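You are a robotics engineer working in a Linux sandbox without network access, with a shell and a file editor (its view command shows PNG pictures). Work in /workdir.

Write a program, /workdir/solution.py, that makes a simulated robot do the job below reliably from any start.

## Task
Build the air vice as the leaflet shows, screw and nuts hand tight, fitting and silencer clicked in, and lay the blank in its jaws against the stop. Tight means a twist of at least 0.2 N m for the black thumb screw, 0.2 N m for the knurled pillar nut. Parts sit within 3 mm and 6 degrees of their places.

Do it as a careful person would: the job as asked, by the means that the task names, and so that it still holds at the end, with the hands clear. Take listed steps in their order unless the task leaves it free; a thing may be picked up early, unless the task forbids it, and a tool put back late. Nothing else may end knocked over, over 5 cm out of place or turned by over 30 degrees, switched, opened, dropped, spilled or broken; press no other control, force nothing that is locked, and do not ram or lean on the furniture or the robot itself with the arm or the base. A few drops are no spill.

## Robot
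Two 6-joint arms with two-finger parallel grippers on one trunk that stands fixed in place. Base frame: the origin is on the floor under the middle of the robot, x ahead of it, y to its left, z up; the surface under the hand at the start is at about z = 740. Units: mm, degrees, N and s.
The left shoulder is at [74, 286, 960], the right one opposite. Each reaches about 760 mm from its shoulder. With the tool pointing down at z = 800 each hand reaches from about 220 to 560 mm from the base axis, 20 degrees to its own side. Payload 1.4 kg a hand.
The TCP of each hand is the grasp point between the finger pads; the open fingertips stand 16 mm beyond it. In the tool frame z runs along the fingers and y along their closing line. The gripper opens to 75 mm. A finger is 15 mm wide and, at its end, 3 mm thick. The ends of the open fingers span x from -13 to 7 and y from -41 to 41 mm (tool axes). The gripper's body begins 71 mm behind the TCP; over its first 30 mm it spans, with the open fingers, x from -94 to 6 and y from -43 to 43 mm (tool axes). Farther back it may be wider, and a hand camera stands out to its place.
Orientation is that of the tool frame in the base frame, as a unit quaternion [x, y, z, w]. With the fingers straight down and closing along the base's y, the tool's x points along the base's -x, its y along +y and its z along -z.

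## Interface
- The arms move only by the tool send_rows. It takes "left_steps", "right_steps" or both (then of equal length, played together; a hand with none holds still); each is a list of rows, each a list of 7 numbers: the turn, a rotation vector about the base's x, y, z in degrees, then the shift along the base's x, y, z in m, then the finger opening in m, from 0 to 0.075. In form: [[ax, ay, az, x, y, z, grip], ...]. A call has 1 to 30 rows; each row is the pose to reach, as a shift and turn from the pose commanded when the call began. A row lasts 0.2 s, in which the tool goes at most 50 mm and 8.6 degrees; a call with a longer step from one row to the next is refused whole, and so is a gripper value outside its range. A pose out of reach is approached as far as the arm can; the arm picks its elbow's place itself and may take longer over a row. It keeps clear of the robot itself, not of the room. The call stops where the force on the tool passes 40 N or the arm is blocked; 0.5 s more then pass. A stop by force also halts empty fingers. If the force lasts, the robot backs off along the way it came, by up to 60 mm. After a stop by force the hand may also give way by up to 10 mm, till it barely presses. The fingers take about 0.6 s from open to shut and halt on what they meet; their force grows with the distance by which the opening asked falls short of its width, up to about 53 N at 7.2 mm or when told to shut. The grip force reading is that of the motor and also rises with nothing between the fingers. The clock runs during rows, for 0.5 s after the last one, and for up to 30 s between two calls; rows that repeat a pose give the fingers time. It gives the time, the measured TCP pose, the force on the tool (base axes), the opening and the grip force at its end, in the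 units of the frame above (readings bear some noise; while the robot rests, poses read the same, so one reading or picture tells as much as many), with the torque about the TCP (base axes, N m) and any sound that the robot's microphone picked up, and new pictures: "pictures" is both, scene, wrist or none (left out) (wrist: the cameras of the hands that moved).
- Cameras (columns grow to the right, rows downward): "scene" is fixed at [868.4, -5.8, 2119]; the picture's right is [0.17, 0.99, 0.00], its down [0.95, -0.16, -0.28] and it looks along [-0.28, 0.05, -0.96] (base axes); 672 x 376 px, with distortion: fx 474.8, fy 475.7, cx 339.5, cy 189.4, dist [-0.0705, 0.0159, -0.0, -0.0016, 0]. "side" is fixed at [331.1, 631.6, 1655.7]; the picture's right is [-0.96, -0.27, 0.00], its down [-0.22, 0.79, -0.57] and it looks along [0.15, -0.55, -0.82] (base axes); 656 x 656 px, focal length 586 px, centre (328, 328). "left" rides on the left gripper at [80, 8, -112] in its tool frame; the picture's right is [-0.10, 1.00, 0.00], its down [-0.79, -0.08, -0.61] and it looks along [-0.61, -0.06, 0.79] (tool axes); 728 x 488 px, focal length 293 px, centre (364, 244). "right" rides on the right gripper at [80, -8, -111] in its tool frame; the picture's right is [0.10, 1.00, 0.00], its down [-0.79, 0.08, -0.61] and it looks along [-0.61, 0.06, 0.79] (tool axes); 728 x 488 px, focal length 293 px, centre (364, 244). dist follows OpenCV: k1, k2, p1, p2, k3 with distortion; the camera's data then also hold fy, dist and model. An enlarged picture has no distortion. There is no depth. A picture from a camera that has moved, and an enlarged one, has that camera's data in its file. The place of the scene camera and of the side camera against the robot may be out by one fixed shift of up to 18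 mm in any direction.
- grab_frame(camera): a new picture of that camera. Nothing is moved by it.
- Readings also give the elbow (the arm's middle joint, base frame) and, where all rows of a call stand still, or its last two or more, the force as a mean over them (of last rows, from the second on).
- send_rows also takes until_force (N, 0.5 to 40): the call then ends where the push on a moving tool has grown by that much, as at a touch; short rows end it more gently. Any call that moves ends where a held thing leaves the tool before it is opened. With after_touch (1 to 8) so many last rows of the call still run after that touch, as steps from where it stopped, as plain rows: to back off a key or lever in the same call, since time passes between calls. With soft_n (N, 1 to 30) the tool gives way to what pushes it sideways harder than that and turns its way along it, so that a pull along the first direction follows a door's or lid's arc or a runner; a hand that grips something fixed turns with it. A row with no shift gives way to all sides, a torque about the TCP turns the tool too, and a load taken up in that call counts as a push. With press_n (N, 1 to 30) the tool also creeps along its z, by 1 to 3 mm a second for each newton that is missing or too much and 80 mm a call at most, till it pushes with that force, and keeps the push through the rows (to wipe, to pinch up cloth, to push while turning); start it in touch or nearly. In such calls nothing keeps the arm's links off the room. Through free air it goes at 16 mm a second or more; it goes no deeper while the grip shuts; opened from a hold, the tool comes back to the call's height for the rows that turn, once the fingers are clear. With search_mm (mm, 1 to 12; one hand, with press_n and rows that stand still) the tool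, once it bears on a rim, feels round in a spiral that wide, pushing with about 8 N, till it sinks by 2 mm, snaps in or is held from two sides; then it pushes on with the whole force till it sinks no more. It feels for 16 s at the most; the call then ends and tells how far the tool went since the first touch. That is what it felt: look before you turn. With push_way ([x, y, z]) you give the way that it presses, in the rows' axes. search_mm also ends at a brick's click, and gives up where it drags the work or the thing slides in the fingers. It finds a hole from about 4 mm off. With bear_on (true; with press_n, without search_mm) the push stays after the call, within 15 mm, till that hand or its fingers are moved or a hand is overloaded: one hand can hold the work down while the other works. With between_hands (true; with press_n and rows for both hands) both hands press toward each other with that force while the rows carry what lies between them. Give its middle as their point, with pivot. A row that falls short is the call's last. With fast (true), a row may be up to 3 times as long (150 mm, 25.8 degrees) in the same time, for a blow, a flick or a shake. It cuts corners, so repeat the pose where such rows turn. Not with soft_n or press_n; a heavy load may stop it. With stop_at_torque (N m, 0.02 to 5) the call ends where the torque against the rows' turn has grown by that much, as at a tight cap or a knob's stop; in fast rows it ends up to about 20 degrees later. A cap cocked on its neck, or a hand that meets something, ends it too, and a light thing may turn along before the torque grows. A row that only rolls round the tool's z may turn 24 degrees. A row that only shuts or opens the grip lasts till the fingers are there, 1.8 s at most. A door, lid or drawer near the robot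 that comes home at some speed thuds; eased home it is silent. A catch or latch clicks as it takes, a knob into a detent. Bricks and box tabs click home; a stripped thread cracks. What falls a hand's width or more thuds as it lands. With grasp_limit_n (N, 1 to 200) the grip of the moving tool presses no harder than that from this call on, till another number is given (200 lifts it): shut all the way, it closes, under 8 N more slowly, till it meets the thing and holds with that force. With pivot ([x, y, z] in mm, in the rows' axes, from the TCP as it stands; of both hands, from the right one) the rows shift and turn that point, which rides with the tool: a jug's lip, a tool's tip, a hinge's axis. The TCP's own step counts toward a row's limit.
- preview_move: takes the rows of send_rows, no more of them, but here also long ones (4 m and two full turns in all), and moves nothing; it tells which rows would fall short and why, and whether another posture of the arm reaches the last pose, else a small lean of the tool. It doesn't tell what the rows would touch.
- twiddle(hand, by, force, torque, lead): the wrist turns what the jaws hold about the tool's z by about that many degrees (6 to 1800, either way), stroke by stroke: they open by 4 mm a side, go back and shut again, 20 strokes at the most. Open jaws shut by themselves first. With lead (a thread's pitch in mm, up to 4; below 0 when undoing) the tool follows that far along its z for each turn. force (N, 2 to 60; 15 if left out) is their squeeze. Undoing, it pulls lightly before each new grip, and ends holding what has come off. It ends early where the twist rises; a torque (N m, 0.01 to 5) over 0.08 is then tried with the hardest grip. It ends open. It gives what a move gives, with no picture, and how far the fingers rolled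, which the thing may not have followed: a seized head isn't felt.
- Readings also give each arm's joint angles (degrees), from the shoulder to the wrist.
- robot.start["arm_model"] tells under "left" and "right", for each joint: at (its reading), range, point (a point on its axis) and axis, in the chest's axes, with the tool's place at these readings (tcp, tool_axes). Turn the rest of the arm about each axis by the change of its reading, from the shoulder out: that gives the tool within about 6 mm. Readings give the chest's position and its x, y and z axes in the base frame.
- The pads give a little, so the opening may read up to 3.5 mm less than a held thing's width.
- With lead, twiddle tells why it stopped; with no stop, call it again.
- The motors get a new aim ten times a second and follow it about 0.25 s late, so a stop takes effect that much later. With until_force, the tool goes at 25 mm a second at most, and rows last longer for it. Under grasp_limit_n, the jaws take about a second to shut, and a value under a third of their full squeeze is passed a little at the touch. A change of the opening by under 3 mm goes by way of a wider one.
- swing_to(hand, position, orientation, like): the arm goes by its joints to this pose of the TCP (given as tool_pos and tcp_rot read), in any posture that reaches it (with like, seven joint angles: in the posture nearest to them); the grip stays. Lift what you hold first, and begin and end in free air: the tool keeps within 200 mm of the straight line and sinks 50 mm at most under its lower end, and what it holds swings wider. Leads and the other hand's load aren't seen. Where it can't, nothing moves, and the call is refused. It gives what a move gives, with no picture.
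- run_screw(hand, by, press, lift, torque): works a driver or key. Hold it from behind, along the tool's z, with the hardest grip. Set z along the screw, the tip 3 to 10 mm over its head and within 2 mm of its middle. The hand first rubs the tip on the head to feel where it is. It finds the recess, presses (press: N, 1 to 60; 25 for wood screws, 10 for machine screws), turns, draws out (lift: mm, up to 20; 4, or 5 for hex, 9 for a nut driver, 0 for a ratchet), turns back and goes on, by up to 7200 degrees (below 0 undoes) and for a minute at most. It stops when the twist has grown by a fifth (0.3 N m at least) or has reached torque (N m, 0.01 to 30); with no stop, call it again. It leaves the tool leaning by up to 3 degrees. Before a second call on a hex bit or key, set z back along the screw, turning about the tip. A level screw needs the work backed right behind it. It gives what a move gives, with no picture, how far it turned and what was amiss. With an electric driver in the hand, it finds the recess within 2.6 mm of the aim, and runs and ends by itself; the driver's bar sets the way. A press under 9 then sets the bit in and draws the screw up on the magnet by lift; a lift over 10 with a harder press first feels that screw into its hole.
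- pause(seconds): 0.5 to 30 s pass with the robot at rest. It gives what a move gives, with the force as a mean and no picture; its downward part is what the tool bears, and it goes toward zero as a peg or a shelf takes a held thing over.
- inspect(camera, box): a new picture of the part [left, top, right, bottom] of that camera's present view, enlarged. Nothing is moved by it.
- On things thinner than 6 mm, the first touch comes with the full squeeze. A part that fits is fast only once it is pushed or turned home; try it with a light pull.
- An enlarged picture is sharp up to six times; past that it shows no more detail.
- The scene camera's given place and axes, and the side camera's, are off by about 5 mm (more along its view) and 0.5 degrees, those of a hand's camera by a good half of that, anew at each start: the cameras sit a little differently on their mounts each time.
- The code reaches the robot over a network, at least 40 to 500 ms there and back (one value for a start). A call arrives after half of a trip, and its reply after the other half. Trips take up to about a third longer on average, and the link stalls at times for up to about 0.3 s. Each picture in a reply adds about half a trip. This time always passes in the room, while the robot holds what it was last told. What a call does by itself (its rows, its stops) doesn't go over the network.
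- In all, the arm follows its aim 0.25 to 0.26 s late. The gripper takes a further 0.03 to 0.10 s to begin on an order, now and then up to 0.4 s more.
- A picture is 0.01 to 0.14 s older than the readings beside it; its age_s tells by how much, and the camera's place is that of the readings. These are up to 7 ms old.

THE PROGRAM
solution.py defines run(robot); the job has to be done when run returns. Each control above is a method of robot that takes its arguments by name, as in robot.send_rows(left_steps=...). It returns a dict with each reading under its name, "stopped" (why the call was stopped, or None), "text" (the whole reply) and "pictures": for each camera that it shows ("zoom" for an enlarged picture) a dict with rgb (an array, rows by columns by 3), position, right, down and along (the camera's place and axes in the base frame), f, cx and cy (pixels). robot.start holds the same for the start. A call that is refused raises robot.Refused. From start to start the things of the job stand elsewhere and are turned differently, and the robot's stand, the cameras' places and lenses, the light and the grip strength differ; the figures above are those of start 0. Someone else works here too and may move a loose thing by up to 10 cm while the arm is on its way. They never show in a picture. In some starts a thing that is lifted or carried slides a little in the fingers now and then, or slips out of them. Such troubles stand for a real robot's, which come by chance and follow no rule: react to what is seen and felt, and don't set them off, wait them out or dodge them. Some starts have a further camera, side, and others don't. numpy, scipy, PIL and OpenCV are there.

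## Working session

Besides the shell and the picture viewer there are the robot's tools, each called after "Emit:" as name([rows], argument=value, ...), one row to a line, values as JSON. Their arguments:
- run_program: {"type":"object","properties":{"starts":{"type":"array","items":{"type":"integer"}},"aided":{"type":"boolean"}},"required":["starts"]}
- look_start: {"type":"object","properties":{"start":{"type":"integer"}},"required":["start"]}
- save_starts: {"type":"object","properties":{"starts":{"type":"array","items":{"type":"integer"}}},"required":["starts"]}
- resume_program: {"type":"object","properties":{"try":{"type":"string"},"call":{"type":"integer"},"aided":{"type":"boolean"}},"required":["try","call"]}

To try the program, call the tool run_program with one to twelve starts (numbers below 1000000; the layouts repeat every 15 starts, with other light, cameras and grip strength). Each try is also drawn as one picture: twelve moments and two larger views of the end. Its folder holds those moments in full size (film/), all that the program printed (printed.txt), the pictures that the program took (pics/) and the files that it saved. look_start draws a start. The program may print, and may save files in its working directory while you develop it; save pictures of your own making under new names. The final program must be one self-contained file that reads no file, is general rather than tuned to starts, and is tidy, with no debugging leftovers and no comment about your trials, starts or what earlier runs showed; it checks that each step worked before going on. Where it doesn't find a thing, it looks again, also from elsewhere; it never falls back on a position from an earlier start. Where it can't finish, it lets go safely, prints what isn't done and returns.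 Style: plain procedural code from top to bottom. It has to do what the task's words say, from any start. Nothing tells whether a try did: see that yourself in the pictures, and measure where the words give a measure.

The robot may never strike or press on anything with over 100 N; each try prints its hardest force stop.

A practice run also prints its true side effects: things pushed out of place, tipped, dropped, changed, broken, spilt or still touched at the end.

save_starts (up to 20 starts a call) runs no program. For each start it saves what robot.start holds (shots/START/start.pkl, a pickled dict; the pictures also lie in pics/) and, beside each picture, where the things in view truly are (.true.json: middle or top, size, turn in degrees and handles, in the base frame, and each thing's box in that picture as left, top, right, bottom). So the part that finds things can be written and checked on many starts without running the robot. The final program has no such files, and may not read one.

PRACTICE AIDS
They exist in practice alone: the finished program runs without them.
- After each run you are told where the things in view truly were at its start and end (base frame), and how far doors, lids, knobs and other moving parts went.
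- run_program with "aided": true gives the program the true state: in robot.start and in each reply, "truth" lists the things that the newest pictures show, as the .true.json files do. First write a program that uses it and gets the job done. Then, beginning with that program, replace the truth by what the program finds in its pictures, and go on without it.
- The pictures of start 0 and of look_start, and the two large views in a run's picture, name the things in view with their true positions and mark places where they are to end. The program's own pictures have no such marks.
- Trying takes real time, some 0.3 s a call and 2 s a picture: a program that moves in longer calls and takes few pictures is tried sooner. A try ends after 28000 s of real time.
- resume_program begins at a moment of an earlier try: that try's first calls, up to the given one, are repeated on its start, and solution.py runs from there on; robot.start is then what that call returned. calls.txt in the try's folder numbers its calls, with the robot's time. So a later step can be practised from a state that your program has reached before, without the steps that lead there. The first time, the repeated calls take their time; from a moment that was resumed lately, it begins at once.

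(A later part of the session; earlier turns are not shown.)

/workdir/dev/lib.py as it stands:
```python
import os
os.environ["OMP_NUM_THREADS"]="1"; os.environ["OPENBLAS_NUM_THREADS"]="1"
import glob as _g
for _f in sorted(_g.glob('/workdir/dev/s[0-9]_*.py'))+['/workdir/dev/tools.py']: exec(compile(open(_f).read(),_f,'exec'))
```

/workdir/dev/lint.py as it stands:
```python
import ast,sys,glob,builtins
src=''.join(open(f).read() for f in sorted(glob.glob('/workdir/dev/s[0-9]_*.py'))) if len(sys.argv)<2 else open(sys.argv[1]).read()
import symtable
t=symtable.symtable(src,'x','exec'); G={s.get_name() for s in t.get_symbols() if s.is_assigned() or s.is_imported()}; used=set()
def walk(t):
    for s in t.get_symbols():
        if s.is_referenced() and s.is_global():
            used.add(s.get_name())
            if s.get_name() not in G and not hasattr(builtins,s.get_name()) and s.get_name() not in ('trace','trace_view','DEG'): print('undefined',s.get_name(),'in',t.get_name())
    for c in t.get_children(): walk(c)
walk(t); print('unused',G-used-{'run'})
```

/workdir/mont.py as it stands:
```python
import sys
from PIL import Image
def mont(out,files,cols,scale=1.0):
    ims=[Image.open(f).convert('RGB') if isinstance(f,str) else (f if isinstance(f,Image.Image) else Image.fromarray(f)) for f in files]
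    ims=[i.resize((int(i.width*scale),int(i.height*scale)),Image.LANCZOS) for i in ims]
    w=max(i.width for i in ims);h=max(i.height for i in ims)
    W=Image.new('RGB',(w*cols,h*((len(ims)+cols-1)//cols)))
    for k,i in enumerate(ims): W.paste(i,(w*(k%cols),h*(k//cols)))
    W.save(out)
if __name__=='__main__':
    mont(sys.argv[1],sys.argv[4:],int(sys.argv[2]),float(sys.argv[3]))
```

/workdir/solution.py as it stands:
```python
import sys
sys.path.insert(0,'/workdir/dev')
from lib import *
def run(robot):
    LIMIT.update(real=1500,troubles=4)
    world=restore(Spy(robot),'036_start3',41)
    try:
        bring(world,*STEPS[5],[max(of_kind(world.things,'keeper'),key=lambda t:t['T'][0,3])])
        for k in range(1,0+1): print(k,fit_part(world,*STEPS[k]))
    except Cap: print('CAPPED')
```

```bash
cd /workdir; cat dev/s8_plan.py; cat devsol.py dev/tools.py dev/R dev/G dev/build.py
```

```text
# ---------------------------------------------------------------- choosing grasps

NEVER = 1000.0
# Where things can be pinched: point, turn of the closing line from the thing's y, width, cost, room along the face.
PINCHES = dict(
    dowel=[((0, 0, 24), 0, 10, 0, 0)],
    pin=[((0, 0, 50), 0, 10, 0, 0)],
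    screw=[((0, 0, 60), 0, 26, 0, 0)],
    nut=[((0, 0, 31), 0, 25, 0, 0), ((0, 0, 12), 0, 15, 3, 0)],
    fitting=[((0, 0, 24), 0, 14, 0, 0)],
    silencer=[((0, 0, 20), 0, 14, 0, 0)],
    fixed=[((-1, 0, 17), 90, 38, 0, 22)],
    slider=[((0, 0, 16), 90, 40, 0, 14), ((0, 0, 20), 0, 50, 0, 12)],
    keeper=[((0, 0, 9), 90, 48, 0, 12), ((0, 8, 9), 90, 48, 0.3, 0), ((0, 0, 9), 0, 36, 0, 17)],
    cylinder=[((0, 0, 35), 90, 60, 0, 16), ((-1, 0, 30), 0, 50, 0, 18)],
    soft=[((5, 0, 28), 0, 56, 0, 0), ((5.8, 19, 33), 90, 11.6, 0.5, 0), ((5.8, -19, 33), 90, 11.6, 0.5, 0)],
    guard=[((0, 0, 28), 0, 51, 0, 10), ((0, 0, 37), 90, 32.8, 1, 20)],
    blank=[((0, 0, 14), 0, 56.4, 0, 22), ((0, 0, 14), 90, 64, 1, 19)],
)
# Each finger's gap to the thing, the hand's margin to everything else, and the cost of having no more.
CLEARANCES = ((3, 0, 5.0), (4.5, 2, 2.0), (6.5, 5, 0.6), (9, 9, 0.0))


def grasps(kind):
    """The ways to hold a thing: tool pose in its frame, width, cost, and rougher ways that end up much the same."""
    found, thing = [], dict(kind=kind, T=np.eye(4))
    for (point, turn, width, cost, room), flip in itertools.product(PINCHES[kind], (0,) if kind in ROUND else (0, 180)):
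        snug, wide, point = hand_points(width + 3, width + 9), hand_points(OPEN, OPEN), np.array(point, float)
        for tilt in range(-180, 180, 5 if kind in ROUND else 10):
            R = rz(turn + flip) @ ry(-tilt) @ DOWN
            G = pose(R, point - R @ PAD)
            if not inside(apply(G, snug), thing, 1.2).any():
                rough = [(shifted(about(rz(skew), point) @ G, rz(turn)[:, 0] * slide), abs(skew) / 6 + abs(slide) / 8)
                         for skew in range(-40, 41, 10) for slide in {-room, 0, room} if kind not in ROUND]
                rough = [(T, extra) for T, extra in rough if extra and not inside(apply(T, wide), thing, 3.5).any()]
                found.append(SimpleNamespace(G=G, width=width, cost=cost, rough=rough))
    return found


def symmetries(kind):
    """The motions that leave a thing as it was."""
    turns = range(0, 360, 10) if kind in ROUND else (0, 180) if kind in ("slider", "guard", "blank") else (0,)
    flips = (0, 180) if kind in ("dowel", "blank", "keeper") else (0,)
    return np.array([about(ry(flip), SHAPES[kind]["middle"]) @ pose(rz(turn)) for flip in flips for turn in turns])


def clearance_maps(world, thing):
    heights = height_map(world, thing)
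    return [widened(heights, margin) + 1 for _, margin, _ in CLEARANCES]


def pose_costs(arm, maps, poses, width, give):
    """How awkward each tool pose is, and its clearance. The hand may stay up to `give` higher than the pose."""
    flat = poses.reshape(-1, 4, 4)
    costs, levels = np.full(len(flat), NEVER), np.zeros(len(flat), int)
    live = np.flatnonzero((flat[:, 2, 2] < -0.3) & (np.linalg.norm(flat[:, :3, 3] - arm.shoulder, axis=1) < 780))
    angles, room = readings_for(arm, flat[live])
    tilt = 1 + flat[live, 2, 2]
    posture = stretch(angles) ** 2 + (np.maximum(12 - room, 0) / 7) ** 2 + tilt + (np.maximum(tilt - 0.36, 0) / 0.18) ** 2
    live, posture = live[room > 0], posture[room > 0]
    for level, (heights, (gap, _, cost)) in enumerate(zip(maps, CLEARANCES)):
        points = hand_points(width, min(width + 2 * gap, OPEN) if width else 0)
        lift = np.concatenate([lift_needed(heights, flat[some], points) for some in np.array_split(live, len(live) // 2000 + 1)])
        live, posture, lift = live[lift <= give], posture[lift <= give], lift[lift <= give]
        total = posture + cost + 3 * (np.maximum(lift, 0) / give) ** 2
        levels[live[total < costs[live]]] = level
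        costs[live] = np.minimum(costs[live], total)
    return costs.reshape(poses.shape[:-2]), levels.reshape(poses.shape[:-2])


def grasp_costs(world, maps, kind, poses, ways, give):
    """The cost of each arm holding the thing at each pose in each way, at its best symmetry."""
    alike = np.array(poses)[:, None] @ symmetries(kind)
    return np.array([np.transpose([pose_costs(arm, maps, alike @ way.G, way.width, give)[0].min(1) + way.cost for way in ways])
                     for arm in world.arms])


def free_spots(world, thing, radius):
    """Places spread over the free table within easy reach."""
    free = footprint(world.table) & (height_map(world, thing) < TABLE + 1)
    room = cv2.distanceTransform(free, cv2.DIST_L2, 5) * CELL - radius
    spots = np.argwhere(room[::5, ::5] > 8) * 5 * CELL + MAP_CORNER
    near, far = np.sort([np.linalg.norm(spots - arm.shoulder[:2], axis=1) for arm in world.arms], axis=0)
    merit = np.minimum(room[cells(spots)], 45) - np.maximum(np.abs(near - 450) - 50, 0) / 3 - np.maximum(far - 520, 0) / 15
    found = []
    while len(found) < 14 and merit.max(initial=-99) > -40:
        found.append(np.r_[spots[merit.argmax()], TABLE])
        merit[np.linalg.norm(spots - found[-1][:2], axis=1) < 50] = -99
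    return found


def site(T, entry=0.0, give=3.0, cost=0.0, final=False, against=(0, 0, 0)):
    """A place for a thing. It meets its seat `entry` above it, and may be let go `give` above it.

    On its way down it is to lean on a face or stop that lies in the direction `against` of the base.
    """
    return SimpleNamespace(T=T, entry=entry, give=give, cost=cost, final=final, against=against)


def stopovers(world, thing, lying):
    """Where the thing can be put down to be taken anew."""
    kind, found = thing["kind"], []
    for i, rest in enumerate(rests(kind)[:None if lying else 1]):
        if kind in ("screw", "pin") and i == 0 or kind in ("pin", "silencer") and lean(rest) > 170:
            continue
        radius = np.linalg.norm(apply(rest, SHAPES[kind]["corners"])[:, :2], axis=1).max()
        rolls = kind in ROUND and abs(rest[2, 2]) < 0.99
        if rolls and lean(thing["T"]) > 150:
            rest = resting(kind, ry(105))
        turns = range(0, 360, 20) if rolls or kind not in ROUND else [0]
        found += [site(pose(rz(turn), spot) @ rest, cost=4 * rolls + 2 * (kind in ("dowel", "fitting", "silencer")))
                  for spot in free_spots(world, thing, radius + 20 * (kind in ROUND)) for turn in turns]
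    depth = SINKS.get(kind)
    heights = widened(height_map(world, thing), 14)
    for rack, (x, y, z, radius) in itertools.product(of_kind(world.things, "rack"), RACK_HOLES if depth else []):
        T = pose(p=apply(rack["T"], (x, y, z - depth)))
        if radius > 5 and heights[cells(T[:3, 3])] < TABLE + RACK_TOP + 3:
            found.append(site(T, depth, 4))
    return found


def settled(kind, T):
    """The pose that a round thing falls into when it is let go at T on the table."""
    rest = min(rests(kind), key=lambda rest: abs(lean(rest) - lean(T)))
    turn = heading(T[:, 2:]) - heading(rest[:, 2:])
    return pose(rz(turn), (*middle(dict(kind=kind, T=T))[:2], TABLE)) @ rest


def plan(world, thing, goal):
    """Chooses how to take the thing on its way to goal: a grasp, and the sites that it may go to, with their costs."""
    kind, maps = thing["kind"], clearance_maps(world, thing)
    ways = world.grasps[kind] = world.grasps.get(kind) or grasps(kind)
    direct = 2 * grasp_costs(world, maps, kind, [goal.T], ways, goal.give)[:, 0]
    picks = []
    for (a, arm), (w, way) in itertools.product(enumerate(world.arms), enumerate(ways)):
        holds, extras = zip((way.G, 0), *way.rough)
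        poses = (thing["T"] @ symmetries(kind))[:, None] @ np.array(holds)
        for rough, width in ((slice(1), way.width), (slice(1, None), min(way.width + 14, OPEN - 6))):
            costs, levels = pose_costs(arm, maps, poses[:, rough], width, 4.0)
            costs = costs + extras[rough] + way.cost
            for T in arm.failures:
                costs += 3 * (np.linalg.norm((poses[:, rough] - T) * (60, 60, 60, 1), axis=(2, 3)) < 45)
            if costs.min(initial=NEVER) < NEVER:
                i = np.unravel_index(costs.argmin(), costs.shape)
                picks.append(SimpleNamespace(arm=arm, T=poses[:, rough][i], G=way.G, width=way.width, rough=bool(rough.start), cost=costs[i],
                                             opening=min(width + 2 * CLEARANCES[levels[i]][0], OPEN), index=(a, w)))
    onward, sites = np.full_like(direct, NEVER), []

    def total(pick):
        return pick.cost + min(onward[pick.index], NEVER if pick.rough else direct[pick.index])

    for lying, enough in ((False, direct.min() + 5), (True, direct.min() + 30)):
        if picks and min(map(total, picks)) > enough:
            sites = stopovers(world, thing, lying)
            if sites:
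                costs = grasp_costs(world, maps, kind, [s.T for s in sites], ways, 4.0)
                fees = np.array([s.cost + 4 for s in sites])
                for _ in range(5):
                    values = fees + (costs + np.minimum(direct, onward)[:, None]).min((0, 2))
                    onward = (costs + values[:, None]).min(1)
                for s, value in zip(sites, values):
                    s.cost = value
    if min(map(total, picks), default=NEVER) >= NEVER:
        return SimpleNamespace(thing=thing, total=NEVER)
    best = min(picks, key=total)
    trace("plan", kind, best.arm.name, "rough" * best.rough, "pick", best.cost, "direct", direct[best.index], direct.min(), "via", onward[best.index], "tilt", 180 - lean(best.T), "J3", readings_for(best.arm, best.T)[0][2])
    return SimpleNamespace(**vars(best), thing=thing, total=total(best), sites=sites + [goal] * (not best.rough))


def seat(x, y, z, turn=0, **how):
    return site(pose(rz(turn), (x, y, z)), final=True, **how)


# The leaflet's steps, with each part's place on the base.
STEPS = [
    ("dowel", seat(-116, 26, DECK - 13.6, entry=13.6, give=8)),
    ("dowel", seat(-116, -26, DECK - 13.6, entry=13.6, give=8)),
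    ("fixed", seat(-111, 0, DECK, entry=16.4)),
    ("screw", seat(-116, 0, DECK - 2.5, entry=34.5)),
    ("slider", seat(2.8, 0, DECK, entry=6.1)),
    ("keeper", seat(13.1, 45, RAIL, entry=23.3)),
    ("keeper", seat(13.1, -45, RAIL, 180, entry=23.3)),
    ("cylinder", seat(92.2, 0, DECK, entry=23.4)),
    *[("nut", seat(x, y, RAIL + 17.5, entry=5.8)) for y in (52, -52) for x in (13.1, 92.2)],
    ("soft", seat(-92, 0, DECK, entry=21.5, give=14, against=(-1, 0, 0))),
    ("soft", seat(-17.2, 0, DECK, 180, entry=21.5, give=14, against=(1, 0, 0))),
    ("guard", seat(42.5, 0, DECK, entry=16, give=15)),
    ("silencer", seat(74.2, 0, DECK + 34, entry=8, give=1)),
    ("fitting", seat(110.2, 0, DECK + 34, entry=8, give=1)),
    ("pin", seat(-54.7, 37.6, DECK - 13.6, entry=13.6)),
    ("blank", seat(-54.6, 0.6, DECK + 35, 90, entry=5, against=(0, 1, 0))),
]
import sys
sys.path.insert(0,'/workdir/dev')
import lib
from lib import Spy,Cap,LIMIT
def run(robot):
    LIMIT.update(real=3600,troubles=10)
    try: lib.run(Spy(robot))
    except Cap: print('CAPPED')
import pickle,sys,glob,json
sys.path.insert(0,'/workdir')
from mont import mont
np.set_printoptions(precision=2,suppress=True,linewidth=200)
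def overlay(view,things,blockers=(),im=None,col=(0,255,0),s=1):
    if im is None: im=cv2.resize(view['image'],None,fx=s,fy=s,interpolation=cv2.INTER_CUBIC)
    P,_,_=visible_edges(view,things,blockers,4/s,5000)
    for u,v in (project(view,P)[0]+.5)*s-.5: cv2.circle(im,(int(round(u*8)),int(round(v*8))),6,col,-1,cv2.LINE_AA,3)
    return im
def truth(i):
    d={}
    for f in glob.glob(f'/workdir/shots/{i}/pics/*.true.json'):
        for t in json.load(open(f))['things']: d[(t['name'],tuple(t['centre']))]=t
    return [tthing(t) for t in d.values()]
KIND={'short dowel pin':'dowel','fixed jaw':'fixed','sliding jaw':'slider','keeper strip':'keeper','stepped soft jaw':'soft','air cylinder':'cylinder','rod guard':'guard','orange tipped stop pin':'pin','trial blank':'blank','black thumb screw':'screw','knurled pillar nut':'nut'}
def tthing(t):
    k=KIND[t['name']]; R=rz(t['yaw'])
    return dict(kind=k,T=pose(R,np.array(t['centre'])-R@SHAPES[k]['middle']),tilt=t['tilt'])
def fit_dims(kind,obs,fixed=(),rounds=5,sig=1.5):
    # obs: list of dict(views,T,blockers,prior)
    f,d=PM[kind]; names=[n for n in d if n not in fixed]; d0=dict(d)
    for n in names: d[n]+=np.random.uniform(-.01,.01)
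    for rd in range(rounds):
        SHAPES[kind]=f(**d); S0=SHAPES[kind]
        pert=[f(**{**d,n:d[n]+1e-5}) for n in names]
        n=len(names); A=np.zeros((n+6*len(obs),)*2); b=np.zeros(len(A)); rms=[]
        A[:n,:n]=np.eye(n)/sig**2; b[:n]=[(d0[k]-d[k])/sig**2 for k in names]
        for oi,o in enumerate(obs):
            sl=np.r_[np.arange(n),n+6*oi+np.arange(6)]; th=dict(kind=kind,T=o['T'])
            A[np.ix_(sl[n:],sl[n:])]+=np.linalg.inv(o.get('prior',spread(5,3)))*(30 if 'mean' in o else 1)
            if 'mean' in o: b[sl[n:]]-=30*np.linalg.inv(o['prior'])@pose_twist(o['T']@inv(o['mean']),o['mean'][:3,3])
            for v in o['views']:
                eye=v['T'][:3,3]; SHAPES[kind]=S0; P,D,_=outline(th,eye); dP=[]
                for S in pert: SHAPES[kind]=S; dP.append((outline(th,eye)[0]-P)/1e-5)
                SHAPES[kind]=S0
                at,z=project(v,P); k=(z>20)&(at>5).all(1)&(at<v['size']-6).all(1)&~hidden(P,eye,[th]+o.get('blockers',[]))
                if k.sum()<5: continue
                P,D,z=P[k],D[k],z[k]; dP=np.array(dP)[:,k]; at,N=edge_normals(v,P,D)
                w=max(1.0,np.median(v['f']/z)*[1,.6,.35,.2,.1,.1,.1,.1][rd]); off,st=edges_across(v,at,N,min(2*w+1,9.9))
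                W=st*np.exp(-.5*(off/w)**2); tot=W.sum(1); e=(W**2*off).sum(1)/((W**2).sum(1)+1e-12)
                push=(np.c_[N*v['f'],-((at-v['c'])*N).sum(1)]/z[:,None])@v['T'][:3,:3].T
                J=np.c_[(dP*push).sum(2).T,push,np.cross(P-o['T'][:3,3],push)]; tr=tot**2/(tot**2+.08)
                A[np.ix_(sl,sl)]+=J.T@(J*tr[:,None]); b[sl]+=J.T@(tr*e); rms.append((np.sqrt((tr*e*e).sum()/tr.sum()),tr.mean()))
        x=np.linalg.solve(A,b)
        for i,k in enumerate(names): d[k]+=x[i]
        for oi,o in enumerate(obs): o['T']=twist_pose(x[n+6*oi:n+6*oi+6],o['T'][:3,3])@o['T']
    SHAPES[kind]=f(**d); sd=np.sqrt(np.diag(np.linalg.inv(A)))
    print(kind,' '.join('%s=%.2f%s'%(k,d[k],'(%.1f)'%s if s>.1 else '') for k,s in zip(names,sd)),'| rms,found',np.mean(rms,0))
def save_dims(): json.dump({k:v[1] for k,v in PM.items()},open('/workdir/dev/dims.json','w'))
def tool(r,h): return pose(Rotation.from_quat(r[h+'_tcp_rot']).as_matrix(),r[h+'_tool_pos'])
def rectify(v,T,ax,lim,at,s=5,g=10):
    # plane of frame T spanned by axes ax=(i,j); lim=(a0,a1,b0,b1); third coordinate = at
    a=np.arange(lim[0],lim[1],1/s); b=np.arange(lim[2],lim[3],1/s); P=np.full((len(b),len(a),3),float(at))
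    P[...,ax[0]]=a[None]; P[...,ax[1]]=b[:,None]
    im=cv2.remap(v['image'],project(v,apply(T,P))[0].astype(np.float32),None,cv2.INTER_CUBIC); o=im.copy()
    for x in np.arange(np.ceil(lim[0]/g)*g,lim[1],g): u=int((x-lim[0])*s); cv2.line(o,(u,0),(u,len(b)),(255,255,0)); cv2.putText(im,'%g'%x,(u+1,10),0,.35,(255,255,255)); cv2.putText(o,'%g'%x,(u+1,10),0,.35,(255,255,255))
    for y in np.arange(np.ceil(lim[2]/g)*g,lim[3],g): u=int((y-lim[2])*s); cv2.line(o,(0,u),(len(a),u),(255,255,0)); cv2.putText(im,'%g'%y,(1,u-1),0,.35,(255,255,255)); cv2.putText(o,'%g'%y,(1,u-1),0,.35,(255,255,255))
    return cv2.addWeighted(im,.75,o,.25,0)
# ---- development tracing (not in the final program)
import time,os,copy
DEG=np.array([1,1,1,57.3,57.3,57.3]); _L={'n':0,'t':0,'pic':0,'t0':time.time()}
def trace(*a):
    if a[0]=='TROUBLE': LIMIT['troubles']-=1
    with open('log.txt','a') as f: print('[%d %.0fs %.0fr]'%(_L['n'],_L['t'],time.time()-_L['t0']),*[('%.2f'%x if isinstance(x,(float,np.floating)) else x) for x in a],file=f)
def trace_view(name,view,things,blockers=()):
    os.makedirs('o',exist_ok=True); _L['pic']+=1
    cv2.imwrite('o/%04d_%d_%s.jpg'%(_L['n'],_L['pic'],name),(overlay(view,things,blockers) if things else view['image'])[...,::-1])
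LIMIT=dict(real=3600,troubles=8)
class Cap(BaseException): pass
class Spy:
    def __init__(s,robot): s.r=robot; s.start=robot.start; s.Refused=robot.Refused; s.truth=None
    def __getattr__(s,k):
        def f(**kw):
            if time.time()-_L['t0']>LIMIT['real'] or LIMIT['troubles']<0: raise Cap()
            r=getattr(s.r,k)(**kw); _L['n']+=1; _L['t']=r.get('time_s',_L['t'])
            if r.get('truth'): s.truth=r['truth']
            if r.get('stopped'): trace('STOPPED',r['stopped'])
            for l in r.get('text','').split('\n'):
                if l and k in ('send_rows','swing_to') and not l.startswith(('left','right','stop','time_s','chest','truth')): trace('TEXT',l[:300])
            return r
        return f
def checkpoint(world,name,say=True):
    os.makedirs('ck',exist_ok=True)
    if not os.path.exists('ck/start.pkl'): pickle.dump(world.robot.start,open('ck/start.pkl','wb'))
    w=copy.copy(world); w.robot=None; w.grasps={}; w.top=None; pickle.dump((w,dict(_L)),open('ck/%d.pkl'%_L['n'],'wb'))
    if say: trace('CHECKPOINT',name)
def restore(robot,path,n=None):
    if n is None: world,L,start=pickle.load(open(path,'rb'))
    else: (world,L),start=(pickle.load(open(f'/workdir/runs/{path}/ck/{k}.pkl','rb')) for k in (n,'start'))
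    _L.update(n=L['n'],t=L['t']); world.robot=robot; robot.start=start; world.grasps={}; world.clicked=False; world.ghosts=getattr(world,"ghosts",[]); [vars(a).setdefault("failures",[]) for a in world.arms]; return world
_drive=drive
def drive(world,*a,**k):
    r=_drive(world,*a,**k); checkpoint(world,'',False); return r
def true_of(world,name):
    t=world.robot.truth or []
    return [(x['centre'],x['yaw'],x['tilt']) for x in (t if isinstance(t,list) else t['things']) if name in x['name']]
#!/bin/bash
# R run call first last : solution.py that resumes steps first..last
cat > /workdir/solution.py <<F
import sys
sys.path.insert(0,'/workdir/dev')
from lib import *
def run(robot):
    LIMIT.update(real=${REAL:-1500},troubles=${TR:-4})
    world=restore(Spy(robot),'$1',$2)
    try:
        $5
        for k in range($3,$4+1): print(k,fit_part(world,*STEPS[k]))
    except Cap: print('CAPPED')
F
#!/bin/bash
# G run from to [extra grep -v patterns]: log between two calls
d=/workdir/runs/$1; a=$2; b=$3; shift 3; v="-e TEXT.left -e TEXT.right -e TEXT.stop"; for p in "$@"; do v="$v -e $p"; done
awk -v a=$a -v b=$b '{n=substr($1,2)+0} n>=a&&n<=b' $d/log.txt | grep -v $v | sed -E 's/  */ /g; s/\[ /[/g; s/^\[([0-9]+) [0-9]+s [0-9]+r\]/\1/; s/ \]/]/g' | cut -c1-${W:-130}
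import ast,glob,sys,re
src=''.join(open(f).read() for f in sorted(glob.glob('/workdir/dev/s[0-9]_*.py')))
lines=src.split('\n'); drop=set()
def is_trace(n):
    if isinstance(n,ast.Expr) and isinstance(n.value,ast.Call) and getattr(n.value.func,'id','') in ('trace','trace_view'): return True
    return isinstance(n,(ast.For,ast.If)) and all(is_trace(b) for b in n.body) and not n.orelse
for n in ast.walk(ast.parse(src)):
    if is_trace(n): drop|=set(range(n.lineno-1,n.end_lineno))
out='\n'.join(l for i,l in enumerate(lines) if i not in drop)
out=re.sub(r'\n{4,}','\n\n\n',out).rstrip('\n')+'\n'
assert not re.search(r'\btrace(_view)?\(|DEG',out.replace('np.trace(',''))
compile(out,'x','exec'); open(sys.argv[1] if len(sys.argv)>1 else '/workdir/solution.py','w').write(out); print(len(out.split('\n')),'lines')
```

```bash
cd /workdir; cp devsol.py solution.py; python3 dev/lint.py
```

```text
unused {'PLATE'}
```

Emit:
run_program(starts=[30,34,36,39])

```text
start 30: the program ran to its end; ended at 1974 s after 946 calls; force stops 0; side effects: vice silencer is still touched; picture: runs/040_start30/film.png
truly, at the start (base frame, mm): short dowel pin middle [357.0, 159.0, 755.0], turned -155.0 degrees; short dowel pin middle [409.0, -347.0, 755.0], turned -2.0 degrees; fixed jaw middle [532.0, 367.0, 756.0], turned -94.0 degrees; sliding jaw middle [423.0, 464.0, 756.0], turned 27.0 degrees; keeper strip middle [719.0, 88.0, 745.0], turned -103.0 degrees; stepped soft jaw middle [542.0, 437.0, 760.0], turned 138.0 degrees; keeper strip middle [665.0, 305.0, 745.0], turned 150.0 degrees; stepped soft jaw middle [604.0, 498.0, 760.0], turned 176.0 degrees; air cylinder middle [592.0, -68.0, 761.0], turned -96.0 degrees; rod guard middle [572.0, -204.0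, 758.0], turned -74.0 degrees; orange tipped stop pin middle [407.0, -133.0, 777.0], turned -90.0 degrees; trial blank middle [737.0, -74.0, 750.0], turned 75.0 degrees; black thumb screw middle [546.0, -319.0, 773.0], turned 86.0 degrees; knurled pillar nut middle [463.0, -43.0, 774.0], turned -90.0 degrees; knurled pillar nut middle [463.0, -97.0, 774.0], turned -90.0 degrees; knurled pillar nut middle [463.0, -151.0, 774.0], turned -90.0 degrees
truly, at the end (base frame, mm): short dowel pin middle [561.0, 266.0, 763.0], turned 82.0 degrees; short dowel pin middle [509.0, 266.0, 763.0], turned 178.0 degrees; fixed jaw middle [535.0, 262.0, 778.0], turned -90.0 degrees; sliding jaw middle [535.0, 146.0, 778.0], turned 89.0 degrees; keeper strip middle [490.0, 137.0, 773.0], turned 90.0 degrees; stepped soft jaw middle [535.0, 241.0, 782.0], turned -90.0 degrees; keeper strip middle [579.0, 137.0, 773.0], turned 90.0 degrees; stepped soft jaw middle [536.0, 168.0, 782.0], turned 89.0 degrees; air cylinder middle [534.0, 81.0, 783.0], turned -90.0 degrees; rod guard middle [534.0, 109.0, 780.0], turned -90.0 degrees; orange tipped stop pin middle [407.0, -133.0, 777.0], turned -90.0 degrees; trial blank middle [737.0, -74.0, 750.0], turned 75.0 degrees; black thumb screw middle [535.0, 266.0, 785.0], turned -118.0 degrees; knurled pillar nut middle [587.0, 58.0, 797.0], turned -41.0 degrees; knurled pillar nut middle [587.0, 137.0, 797.0], turned -53.0 degrees; knurled pillar nut middle [483.0, 58.0, 797.0], turned -179.0 degrees
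While fitting the keeper strip: stopped in row 16 (left hand): the held thing left the tool; the commanded pose is now the measured one.
While fitting the keeper strip: stopped in row 23 (left hand): the held thing left the tool; the commanded pose is now the measured one.
While fitting the pillar nut: the nut does not come tight.
While fitting the pillar nut: the nut does not come tight.
While fitting the pillar nut: stopped in row 16 (left hand): the held thing left the tool; the commanded pose is now the measured one.
While fitting the pillar nut: stopped in row 8 (left hand): the held thing left the tool; the commanded pose is now the measured one.
While fitting the pillar nut: stopped in row 14 (left hand): the held thing left the tool; the commanded pose is now the measured one.
While fitting the pillar nut: the nut does not come tight.
While fitting the pillar nut: stopped in row 10 (left hand): the held thing left the tool; the commanded pose is now the measured one.
While fitting the pillar nut: stopped in row 14 (left hand): the held thing left the tool; the commanded pose is now the measured one.
While fitting the silencer: stopped in row 13 (right hand): the arm was blocked; the commanded pose is now the measured one.
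CAPPED

start 34: the program ran to its end; ended at 1447 s after 665 calls; force stops 0; side effects: none; picture: runs/040_start34/film.png
truly, at the start (base frame, mm): short dowel pin middle [442.0, 180.0, 755.0], turned -12.0 degrees; short dowel pin middle [412.0, -280.0, 755.0], turned 172.0 degrees; fixed jaw middle [452.0, 259.0, 756.0], turned -88.0 degrees; sliding jaw middle [544.0, 388.0, 756.0], turned 28.0 degrees; keeper strip middle [715.0, 261.0, 745.0], turned -96.0 degrees; stepped soft jaw middle [578.0, 296.0, 760.0], turned 76.0 degrees; keeper strip middle [775.0, 366.0, 745.0], turned -97.0 degrees; stepped soft jaw middle [480.0, 537.0, 760.0], turned -108.0 degrees; air cylinder middle [673.0, -136.0, 761.0], turned -62.0 degrees; rod guard middle [753.0, 59.0, 758.0], turned -149.0 degrees; orange tipped stop pin middle [457.0, -183.0, 777.0], turned -90.0 degrees; trial blank middle [651.0, -322.0, 750.0], turned -144.0 degrees; black thumb screw middle [572.0, -314.0, 773.0], turned -153.0 degrees; knurled pillar nut middle [453.0, -96.0, 774.0], turned -46.0 degrees; knurled pillar nut middle [496.0, -155.0, 774.0], turned -90.0 degrees; knurled pillar nut middle [457.0, -224.0, 774.0], turned -147.0 degrees
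truly, at the end (base frame, mm): short dowel pin middle [611.0, 216.0, 763.0], turned 57.0 degrees; short dowel pin middle [559.0, 216.0, 763.0], turned -68.0 degrees; fixed jaw middle [585.0, 211.0, 778.0], turned -90.0 degrees; sliding jaw middle [544.0, 388.0, 756.0], turned 28.0 degrees; keeper strip middle [715.0, 261.0, 745.0], turned -96.0 degrees; stepped soft jaw middle [578.0, 296.0, 760.0], turned 76.0 degrees; keeper strip middle [775.0, 366.0, 745.0], turned -97.0 degrees; stepped soft jaw middle [480.0, 537.0, 760.0], turned -108.0 degrees; air cylinder middle [673.0, -136.0, 761.0], turned -62.0 degrees; rod guard middle [753.0, 59.0, 758.0], turned -149.0 degrees; orange tipped stop pin middle [457.0, -183.0, 777.0], turned -90.0 degrees; trial blank middle [651.0, -322.0, 750.0], turned -144.0 degrees; black thumb screw middle [467.0, -134.0, 776.0], turned -167.0 degrees; knurled pillar nut middle [448.0, -88.0, 767.0], turned -73.0 degrees; knurled pillar nut middle [437.0, -127.0, 767.0], turned -116.0 degrees; knurled pillar nut middle [457.0, -224.0, 774.0], turned -147.0 degrees
While fitting the thumb screw: the screw is not where it was.
While fitting the thumb screw: the screw is not where it was.
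While fitting the thumb screw: the screw is not to be seen in the hand.
While fitting the thumb screw: no hand camera gets near enough.
While fitting the thumb screw: the screw is not to be seen at its place.
While fitting the thumb screw: no hand camera gets near enough.
While fitting the thumb screw: the screw is not to be seen at its place.
While fitting the thumb screw: the screw is not to be seen at its place.
While fitting the thumb screw: no hand camera gets near enough.
Not done: thumb screw, sliding jaw, keeper strip, keeper strip, air cylinder, pillar nut, pillar nut, pillar nut, pillar nut, soft jaw, soft jaw, rod guard, silencer, fitting, stop pin, blank

start 36: the program ran to its end; ended at 2270 s after 989 calls; force stops 0; side effects: none; picture: runs/040_start36/film.png
truly, at the start (base frame, mm): short dowel pin middle [693.0, -14.0, 755.0], turned 126.0 degrees; short dowel pin middle [559.0, -388.0, 755.0], turned 71.0 degrees; fixed jaw middle [460.0, 374.0, 756.0], turned 179.0 degrees; sliding jaw middle [393.0, 405.0, 756.0], turned 159.0 degrees; keeper strip middle [661.0, 347.0, 745.0], turned -167.0 degrees; stepped soft jaw middle [587.0, 414.0, 760.0], turned 8.0 degrees; keeper strip middle [388.0, 215.0, 745.0], turned 13.0 degrees; stepped soft jaw middle [478.0, 475.0, 760.0], turned -43.0 degrees; air cylinder middle [582.0, -100.0, 761.0], turned -88.0 degrees; rod guard middle [496.0, -344.0, 758.0], turned 64.0 degrees; orange tipped stop pin middle [407.0, -133.0, 777.0], turned -90.0 degrees; trial blank middle [782.0, -186.0, 750.0], turned -99.0 degrees; black thumb screw middle [564.0, -272.0, 773.0], turned 61.0 degrees; knurled pillar nut middle [463.0, -43.0, 774.0], turned -90.0 degrees; knurled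 pillar nut middle [463.0, -97.0, 774.0], turned -90.0 degrees; knurled pillar nut middle [463.0, -151.0, 774.0], turned -90.0 degrees
truly, at the end (base frame, mm): short dowel pin middle [509.0, 266.0, 763.0], turned 114.0 degrees; short dowel pin middle [561.0, 266.0, 763.0], turned 111.0 degrees; fixed jaw middle [535.0, 261.0, 778.0], turned -90.0 degrees; sliding jaw middle [535.0, 146.0, 778.0], turned -90.0 degrees; keeper strip middle [489.0, 137.0, 773.0], turned 90.0 degrees; stepped soft jaw middle [535.0, 168.0, 782.0], turned 90.0 degrees; keeper strip middle [580.0, 137.0, 773.0], turned -90.0 degrees; stepped soft jaw middle [534.0, 240.0, 782.0], turned -90.0 degrees; air cylinder middle [534.0, 81.0, 783.0], turned -90.0 degrees; rod guard middle [534.0, 106.0, 780.0], turned 90.0 degrees; orange tipped stop pin middle [572.0, 205.0, 781.0], turned -31.0 degrees; trial blank middle [535.0, 205.0, 807.0], turned -180.0 degrees; black thumb screw middle [535.0, 266.0, 785.0], turned -133.0 degrees; knurled pillar nut middle [587.0, 137.0, 797.0], turned -80.0 degrees; knurled pillar nut middle [587.0, 58.0, 797.0], turned -124.0 degrees; knurled pillar nut middle [483.0, 58.0, 797.0], turned -68.0 degrees
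While fitting the pillar nut: the nut does not come tight.
While fitting the pillar nut: the nut does not come tight.
While fitting the pillar nut: the nut does not come tight.
While fitting the blank: the blank is not where it was.
The vice is built and the blank is in its jaws.

start 39: the program ran to its end; ended at 1883 s after 866 calls; force stops 0; side effects: none; picture: runs/040_start39/film.png
truly, at the start (base frame, mm): short dowel pin middle [528.0, -300.0, 755.0], turned -70.0 degrees; short dowel pin middle [419.0, 36.0, 755.0], turned 34.0 degrees; fixed jaw middle [488.0, 364.0, 756.0], turned -36.0 degrees; sliding jaw middle [422.0, 466.0, 756.0], turned 138.0 degrees; keeper strip middle [680.0, 285.0, 745.0], turned 46.0 degrees; stepped soft jaw middle [575.0, 486.0, 760.0], turned -52.0 degrees; keeper strip middle [697.0, 418.0, 745.0], turned 123.0 degrees; stepped soft jaw middle [505.0, 553.0, 760.0], turned -162.0 degrees; air cylinder middle [656.0, -102.0, 761.0], turned -159.0 degrees; rod guard middle [439.0, -393.0, 758.0], turned 116.0 degrees; orange tipped stop pin middle [425.0, -142.0, 777.0], turned -90.0 degrees; trial blank middle [608.0, -238.0, 750.0], turned 39.0 degrees; black thumb screw middle [421.0, -307.0, 773.0], turned -23.0 degrees; knurled pillar nut middle [481.0, -52.0, 774.0], turned -90.0 degrees; knurled pillar nut middle [481.0, -106.0, 774.0], turned -90.0 degrees; knurled pillar nut middle [481.0, -160.0, 774.0], turned -90.0 degrees
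truly, at the end (base frame, mm): short dowel pin middle [495.0, 261.0, 763.0], turned 113.0 degrees; short dowel pin middle [547.0, 265.0, 763.0], turned -75.0 degrees; fixed jaw middle [521.0, 258.0, 778.0], turned -86.0 degrees; sliding jaw middle [529.0, 144.0, 778.0], turned 94.0 degrees; keeper strip middle [485.0, 132.0, 773.0], turned 93.0 degrees; stepped soft jaw middle [528.0, 166.0, 782.0], turned 95.0 degrees; keeper strip middle [574.0, 137.0, 773.0], turned -86.0 degrees; stepped soft jaw middle [522.0, 237.0, 782.0], turned -86.0 degrees; air cylinder middle [533.0, 79.0, 783.0], turned -86.0 degrees; rod guard middle [530.0, 107.0, 780.0], turned 94.0 degrees; orange tipped stop pin middle [562.0, 205.0, 781.0], turned -27.0 degrees; trial blank middle [526.0, 202.0, 807.0], turned 4.0 degrees; black thumb screw middle [521.0, 263.0, 785.0], turned -173.0 degrees; knurled pillar nut middle [582.0, 138.0, 797.0], turned -107.0 degrees; knurled pillar nut middle [587.0, 59.0, 797.0], turned -97.0 degrees; knurled pillar nut middle [483.0, 52.0, 797.0], turned -144.0 degrees
While fitting the thumb screw: the screw is not where it was.
While fitting the pillar nut: stopped in row 13 (left hand): the held thing left the tool; the commanded pose is now the measured one.
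While fitting the pillar nut: stopped in row 9 (left hand): the held thing left the tool; the commanded pose is now the measured one.
The vice is built and the blank is in its jaws.
```

```bash
cd /workdir; for r in 30 34 36 39; do echo == $r; grep -E "TROUBLE|DONE" runs/040_start$r/log.txt | sed -E 's/^\[([0-9]+) [0-9]+s [0-9]+r\]/\1/' | cut -c1-70 | tr '\n' ';' | sed 's/stopped in row//g; s/TROUBLE/T/g; s/DONE //g'; echo; done
```

```text
== 30
67 dowel;102 dowel;120 fixed;191 screw;208 slider;214 T  16 (left hand): the held thing left the too;256 keeper;285 T  23 (left hand): the held thing left the too;320 keeper;339 cylinder;422 T the nut does not come tight;466 nut;545 T the nut does not come tight;583 nut;631 T  16 (left hand): the held thing left the too;632 T  8 (left hand): the held thing left the tool;669 T  14 (left hand): the held thing left the too;694 T the nut does not come tight;715 T  10 (left hand): the held thing left the too;738 T  14 (left hand): the held thing left the too;769 nut;825 nut;846 soft;863 soft;895 guard;946 T  13 (right hand): the arm was blocked; the c;
== 34
63 dowel;80 dowel;97 fixed;118 T the screw is not where it was;162 T the screw is not where it was;297 T the screw is not to be seen in the hand;398 T no hand camera gets near enough;457 T the screw is not to be seen at its place;505 T no hand camera gets near enough;560 T the screw is not to be seen at its place;617 T the screw is not to be seen at its place;665 T no hand camera gets near enough;
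== 36
77 dowel;124 dowel;142 fixed;219 screw;292 slider;319 keeper;346 keeper;366 cylinder;437 T the nut does not come tight;511 nut;583 T the nut does not come tight;606 T the nut does not come tight;642 nut;701 nut;758 nut;774 soft;801 soft;820 guard;839 silencer;855 fitting;875 pin;886 T the blank is not where it was;987 blank;
== 39
59 dowel;98 dowel;116 fixed;122 T the screw is not where it was;206 screw;228 slider;257 keeper;274 keeper;304 cylinder;401 nut;508 nut;556 T  13 (left hand): the held thing left the too;575 T  9 (left hand): the held thing left the tool;605 nut;671 nut;687 soft;719 soft;751 guard;773 silencer;789 fitting;806 pin;864 blank;
```

```bash
cd /workdir; grep -n "DONE fixed" runs/040_start34/log.txt; a=$(grep "DONE fixed" runs/040_start34/log.txt | sed -E 's/^\[([0-9]+).*/\1/'); W=130 dev/G 040_start34 $a $((a+200)) alight | head -70
```

```text
84:[97 194s 190r] DONE fixed
97 bearings left 0.94 1006 [0.12 -0.86 0.18 -0.21 0.05 -0.16] [1.64 5.57 1.04 0.14 -0.21 -0.89 1.02 -0.15 -4.23 0.41]
97 HOME? fixed 0.92 408 [0.26 -0.32 0.23 0.02 0.06 -0.12]
97 DONE fixed
97 plan screw right pick 0.09 direct 2000.00 0.19 via 4.74 tilt 25.07 J3 67.53
102 closely screw 0.68 206 [-0.15 -0.25 -2.27 -0.17 0.88 -0.08]
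104 gripped 25.70 [-0.55 -0.51 0.51 -0.14 -0.16 -0.03]
105 site False 4.75 [458. -136. 743.] gap 9
108 rack 0.96 604 [-0.86 -0.38 -0.37 0.5 0.66 -0.07]
108 held screw 0.92 222 [-1.11 0.02 -0.15 -0.62 0.2 0.29]
109 peck 0 [1.1 -1.1 9.5] early 0
110 bear 1 0.00 [-0.8 -0.7 -4.5] [-0.5 -1. -1.5]
110 height -0.00 of 12
112 plan screw left pick 0.28 direct 0.36 0.19 via 1000.00 tilt 35.00 J3 62.25
117 closely screw 0.29 192 [4.42 13.16 -3.39 -0.14 -0.96 0.03]
118 closely screw 0.43 163 [1.48 17.06 -0.8 -0.13 -0.05 9.72]
118 TROUBLE the screw is not where it was
129 group base 0.89 0 [-0.16 0.36 0. -0.01 0. 0.08]
129 group rack 0.95 0 [0.05 0.02 0. 0. -0. -0.01]
129 gone screw 0.20 [458. -136. 776.]
134 examine ['screw'] [898. -532. 758.] screw 0.35 [906. -511. 771.] 74.82
138 examine ['screw'] [510. -294. 775.] screw 0.31 [514. -309. 791.] 163.34
142 examine ['screw'] [569. -532. 758.] screw 0.24 [543. -551. 746.] 76.50
149 examine ['screw'] [801. 746. 758.] screw 0.35 [785. 760. 755.] 74.59
156 examine ['screw'] [477. -140. 761.] screw 0.72 [497. -154. 755.] 6.48
156 plan screw left pick 5.31 direct 0.47 0.19 via 4.87 tilt 46.41 J3 67.78
161 closely screw 0.33 168 [-1.82 1.94 0.74 -0.68 -4.72 0.29]
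162 closely screw 0.37 122 [1.46 -1.42 1.07 -5.76 -10.51 -5.5]
162 TROUBLE the screw is not where it was
173 group base 0.89 0 [-0.01 -0. 0. -0.01 0. 0.]
173 group rack 0.94 0 [-0. -0.01 0. 0. -0. -0.]
173 gone screw 0.53 [497. -154. 755.]
178 examine ['screw'] [898. -532. 758.] screw 0.38 [916. -514. 768.] 75.89
182 examine ['screw'] [510. -294. 775.] screw 0.34 [512. -317. 794.] 179.89
186 examine ['screw'] [569. -532. 758.] screw 0.27 [551. -542. 779.] 150.02
193 examine ['screw'] [801. 746. 758.] screw 0.37 [805. 761. 752.] 79.09
200 examine ['screw'] [476. -140. 761.] screw 0.76 [496. -157. 755.] 3.09
200 plan screw left pick 5.72 direct 1.12 0.19 via 5.20 tilt 55.00 J3 61.31
205 closely screw 0.86 84 [-1.37 -6.45 3.84 -0.05 -0. 0.02]
207 gripped 24.60 [-3.49 1.57 -0.71 -0.24 -0.57 0.21]
208 site True 1.21 [584. 220. 759.] gap 9
212 vice 0.88 303 [-0.11 0.18 0. -0. -0. -0.1]
213 bearings left 0.91 693 [0.36 -0.18 -0.14 -0.14 -0.1 -0.07] [1.68 5.79 1.26 0.11 -0.16 -0.85 0.98 -0.16 -4.26 0.4]
213 held screw 0.47 262 [-2.98 -0.98 0.47 1.36 -0.03 -2.05]
213 held screw 0.49 263 [-2.87 -1.35 0.28 9.32 -0.27 3.6]
214 peck 0 [-1.8 -1.1 31.9] early 0
215 bear 1 0.00 [-4.6 1.2 -7.4] [-4.2 2. -2.]
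215 height 19.46 of 34.50
216 bear 1 0.00 [-0.6 1.1 -0.3] [-4.6 2.1 1.3]
216 height 5.97 of 34.50
217 bear 1 0.00 [2.1 0.4 5.7] [-2.1 0.1 1.7]
217 height 5.69 of 34.50
218 bear 3 1.50 [1.8 -1.3 3.8] [-2. 1.1 4.2]
218 height 6.54 of 34.50
219 bear 5 3.00 [1.8 -0.9 2.3] [-1.1 1.8 5.1]
219 height 6.35 of 34.50
220 peck 1 [-0.5 0.5 32.3] early 0
221 bear 1 0.00 [-4.1 1.7 -8.] [-2.4 2. -1.1]
221 height 19.35 of 34.50
222 bear 1 0.00 [-0.2 1. -0.2] [-3.1 1.7 0.5]
222 height 5.60 of 34.50
223 bear 1 0.00 [0.1 0.2 5.9] [-4.8 2.9 1.5]
223 height 5.75 of 34.50
224 bear 3 1.50 [0.2 0.3 3.7] [-0.6 1. 4.1]
224 height 6.51 of 34.50
225 bear 5 3.00 [0. -0.4 2.3] [-1.6 0.8 6.]
225 height 6.68 of 34.50
226 peck 2 [0.5 0.5 32.4] early 0
227 bear 1 0.00 [-4.1 1.1 -8.1] [1.7 -2. -0.5]
227 height 19.24 of 34.50
228 bear 1 0.00 [-2.2 0.1 -0.] [-4.9 2.9 -0.7]
```

```bash
cd /workdir/runs/040_start34; ls o | awk -F_ '$1>=100 && $1<=215' | tr '\n' ' '; cd /workdir; python3 mont.py v/m.png 3 0.6 runs/040_start34/o/0108_*held.jpg runs/040_start34/o/0117*.jpg runs/040_start34/o/0118*.jpg runs/040_start34/o/0156*.jpg runs/040_start34/o/0205*.jpg
```

```text
0102_16_closely.jpg 0108_17_held.jpg 0117_18_closely.jpg 0118_19_closely.jpg 0129_20_again.jpg 0134_21_examine.jpg 0134_22_examine.jpg 0138_23_examine.jpg 0138_24_examine.jpg 0142_25_examine.jpg 0142_26_examine.jpg 0149_27_examine.jpg 0149_28_examine.jpg 0156_29_examine.jpg 0156_30_examine.jpg 0161_31_closely.jpg 0162_32_closely.jpg 0173_33_again.jpg 0178_34_examine.jpg 0178_35_examine.jpg 0182_36_examine.jpg 0182_37_examine.jpg 0186_38_examine.jpg 0186_39_examine.jpg 0193_40_examine.jpg 0193_41_examine.jpg 0200_42_examine.jpg 0200_43_examine.jpg 0205_44_closely.jpg 0213_45_held.jpg 0213_46_held.jpg 0213_47_held.jpg 0213_48_held.jpg 
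```

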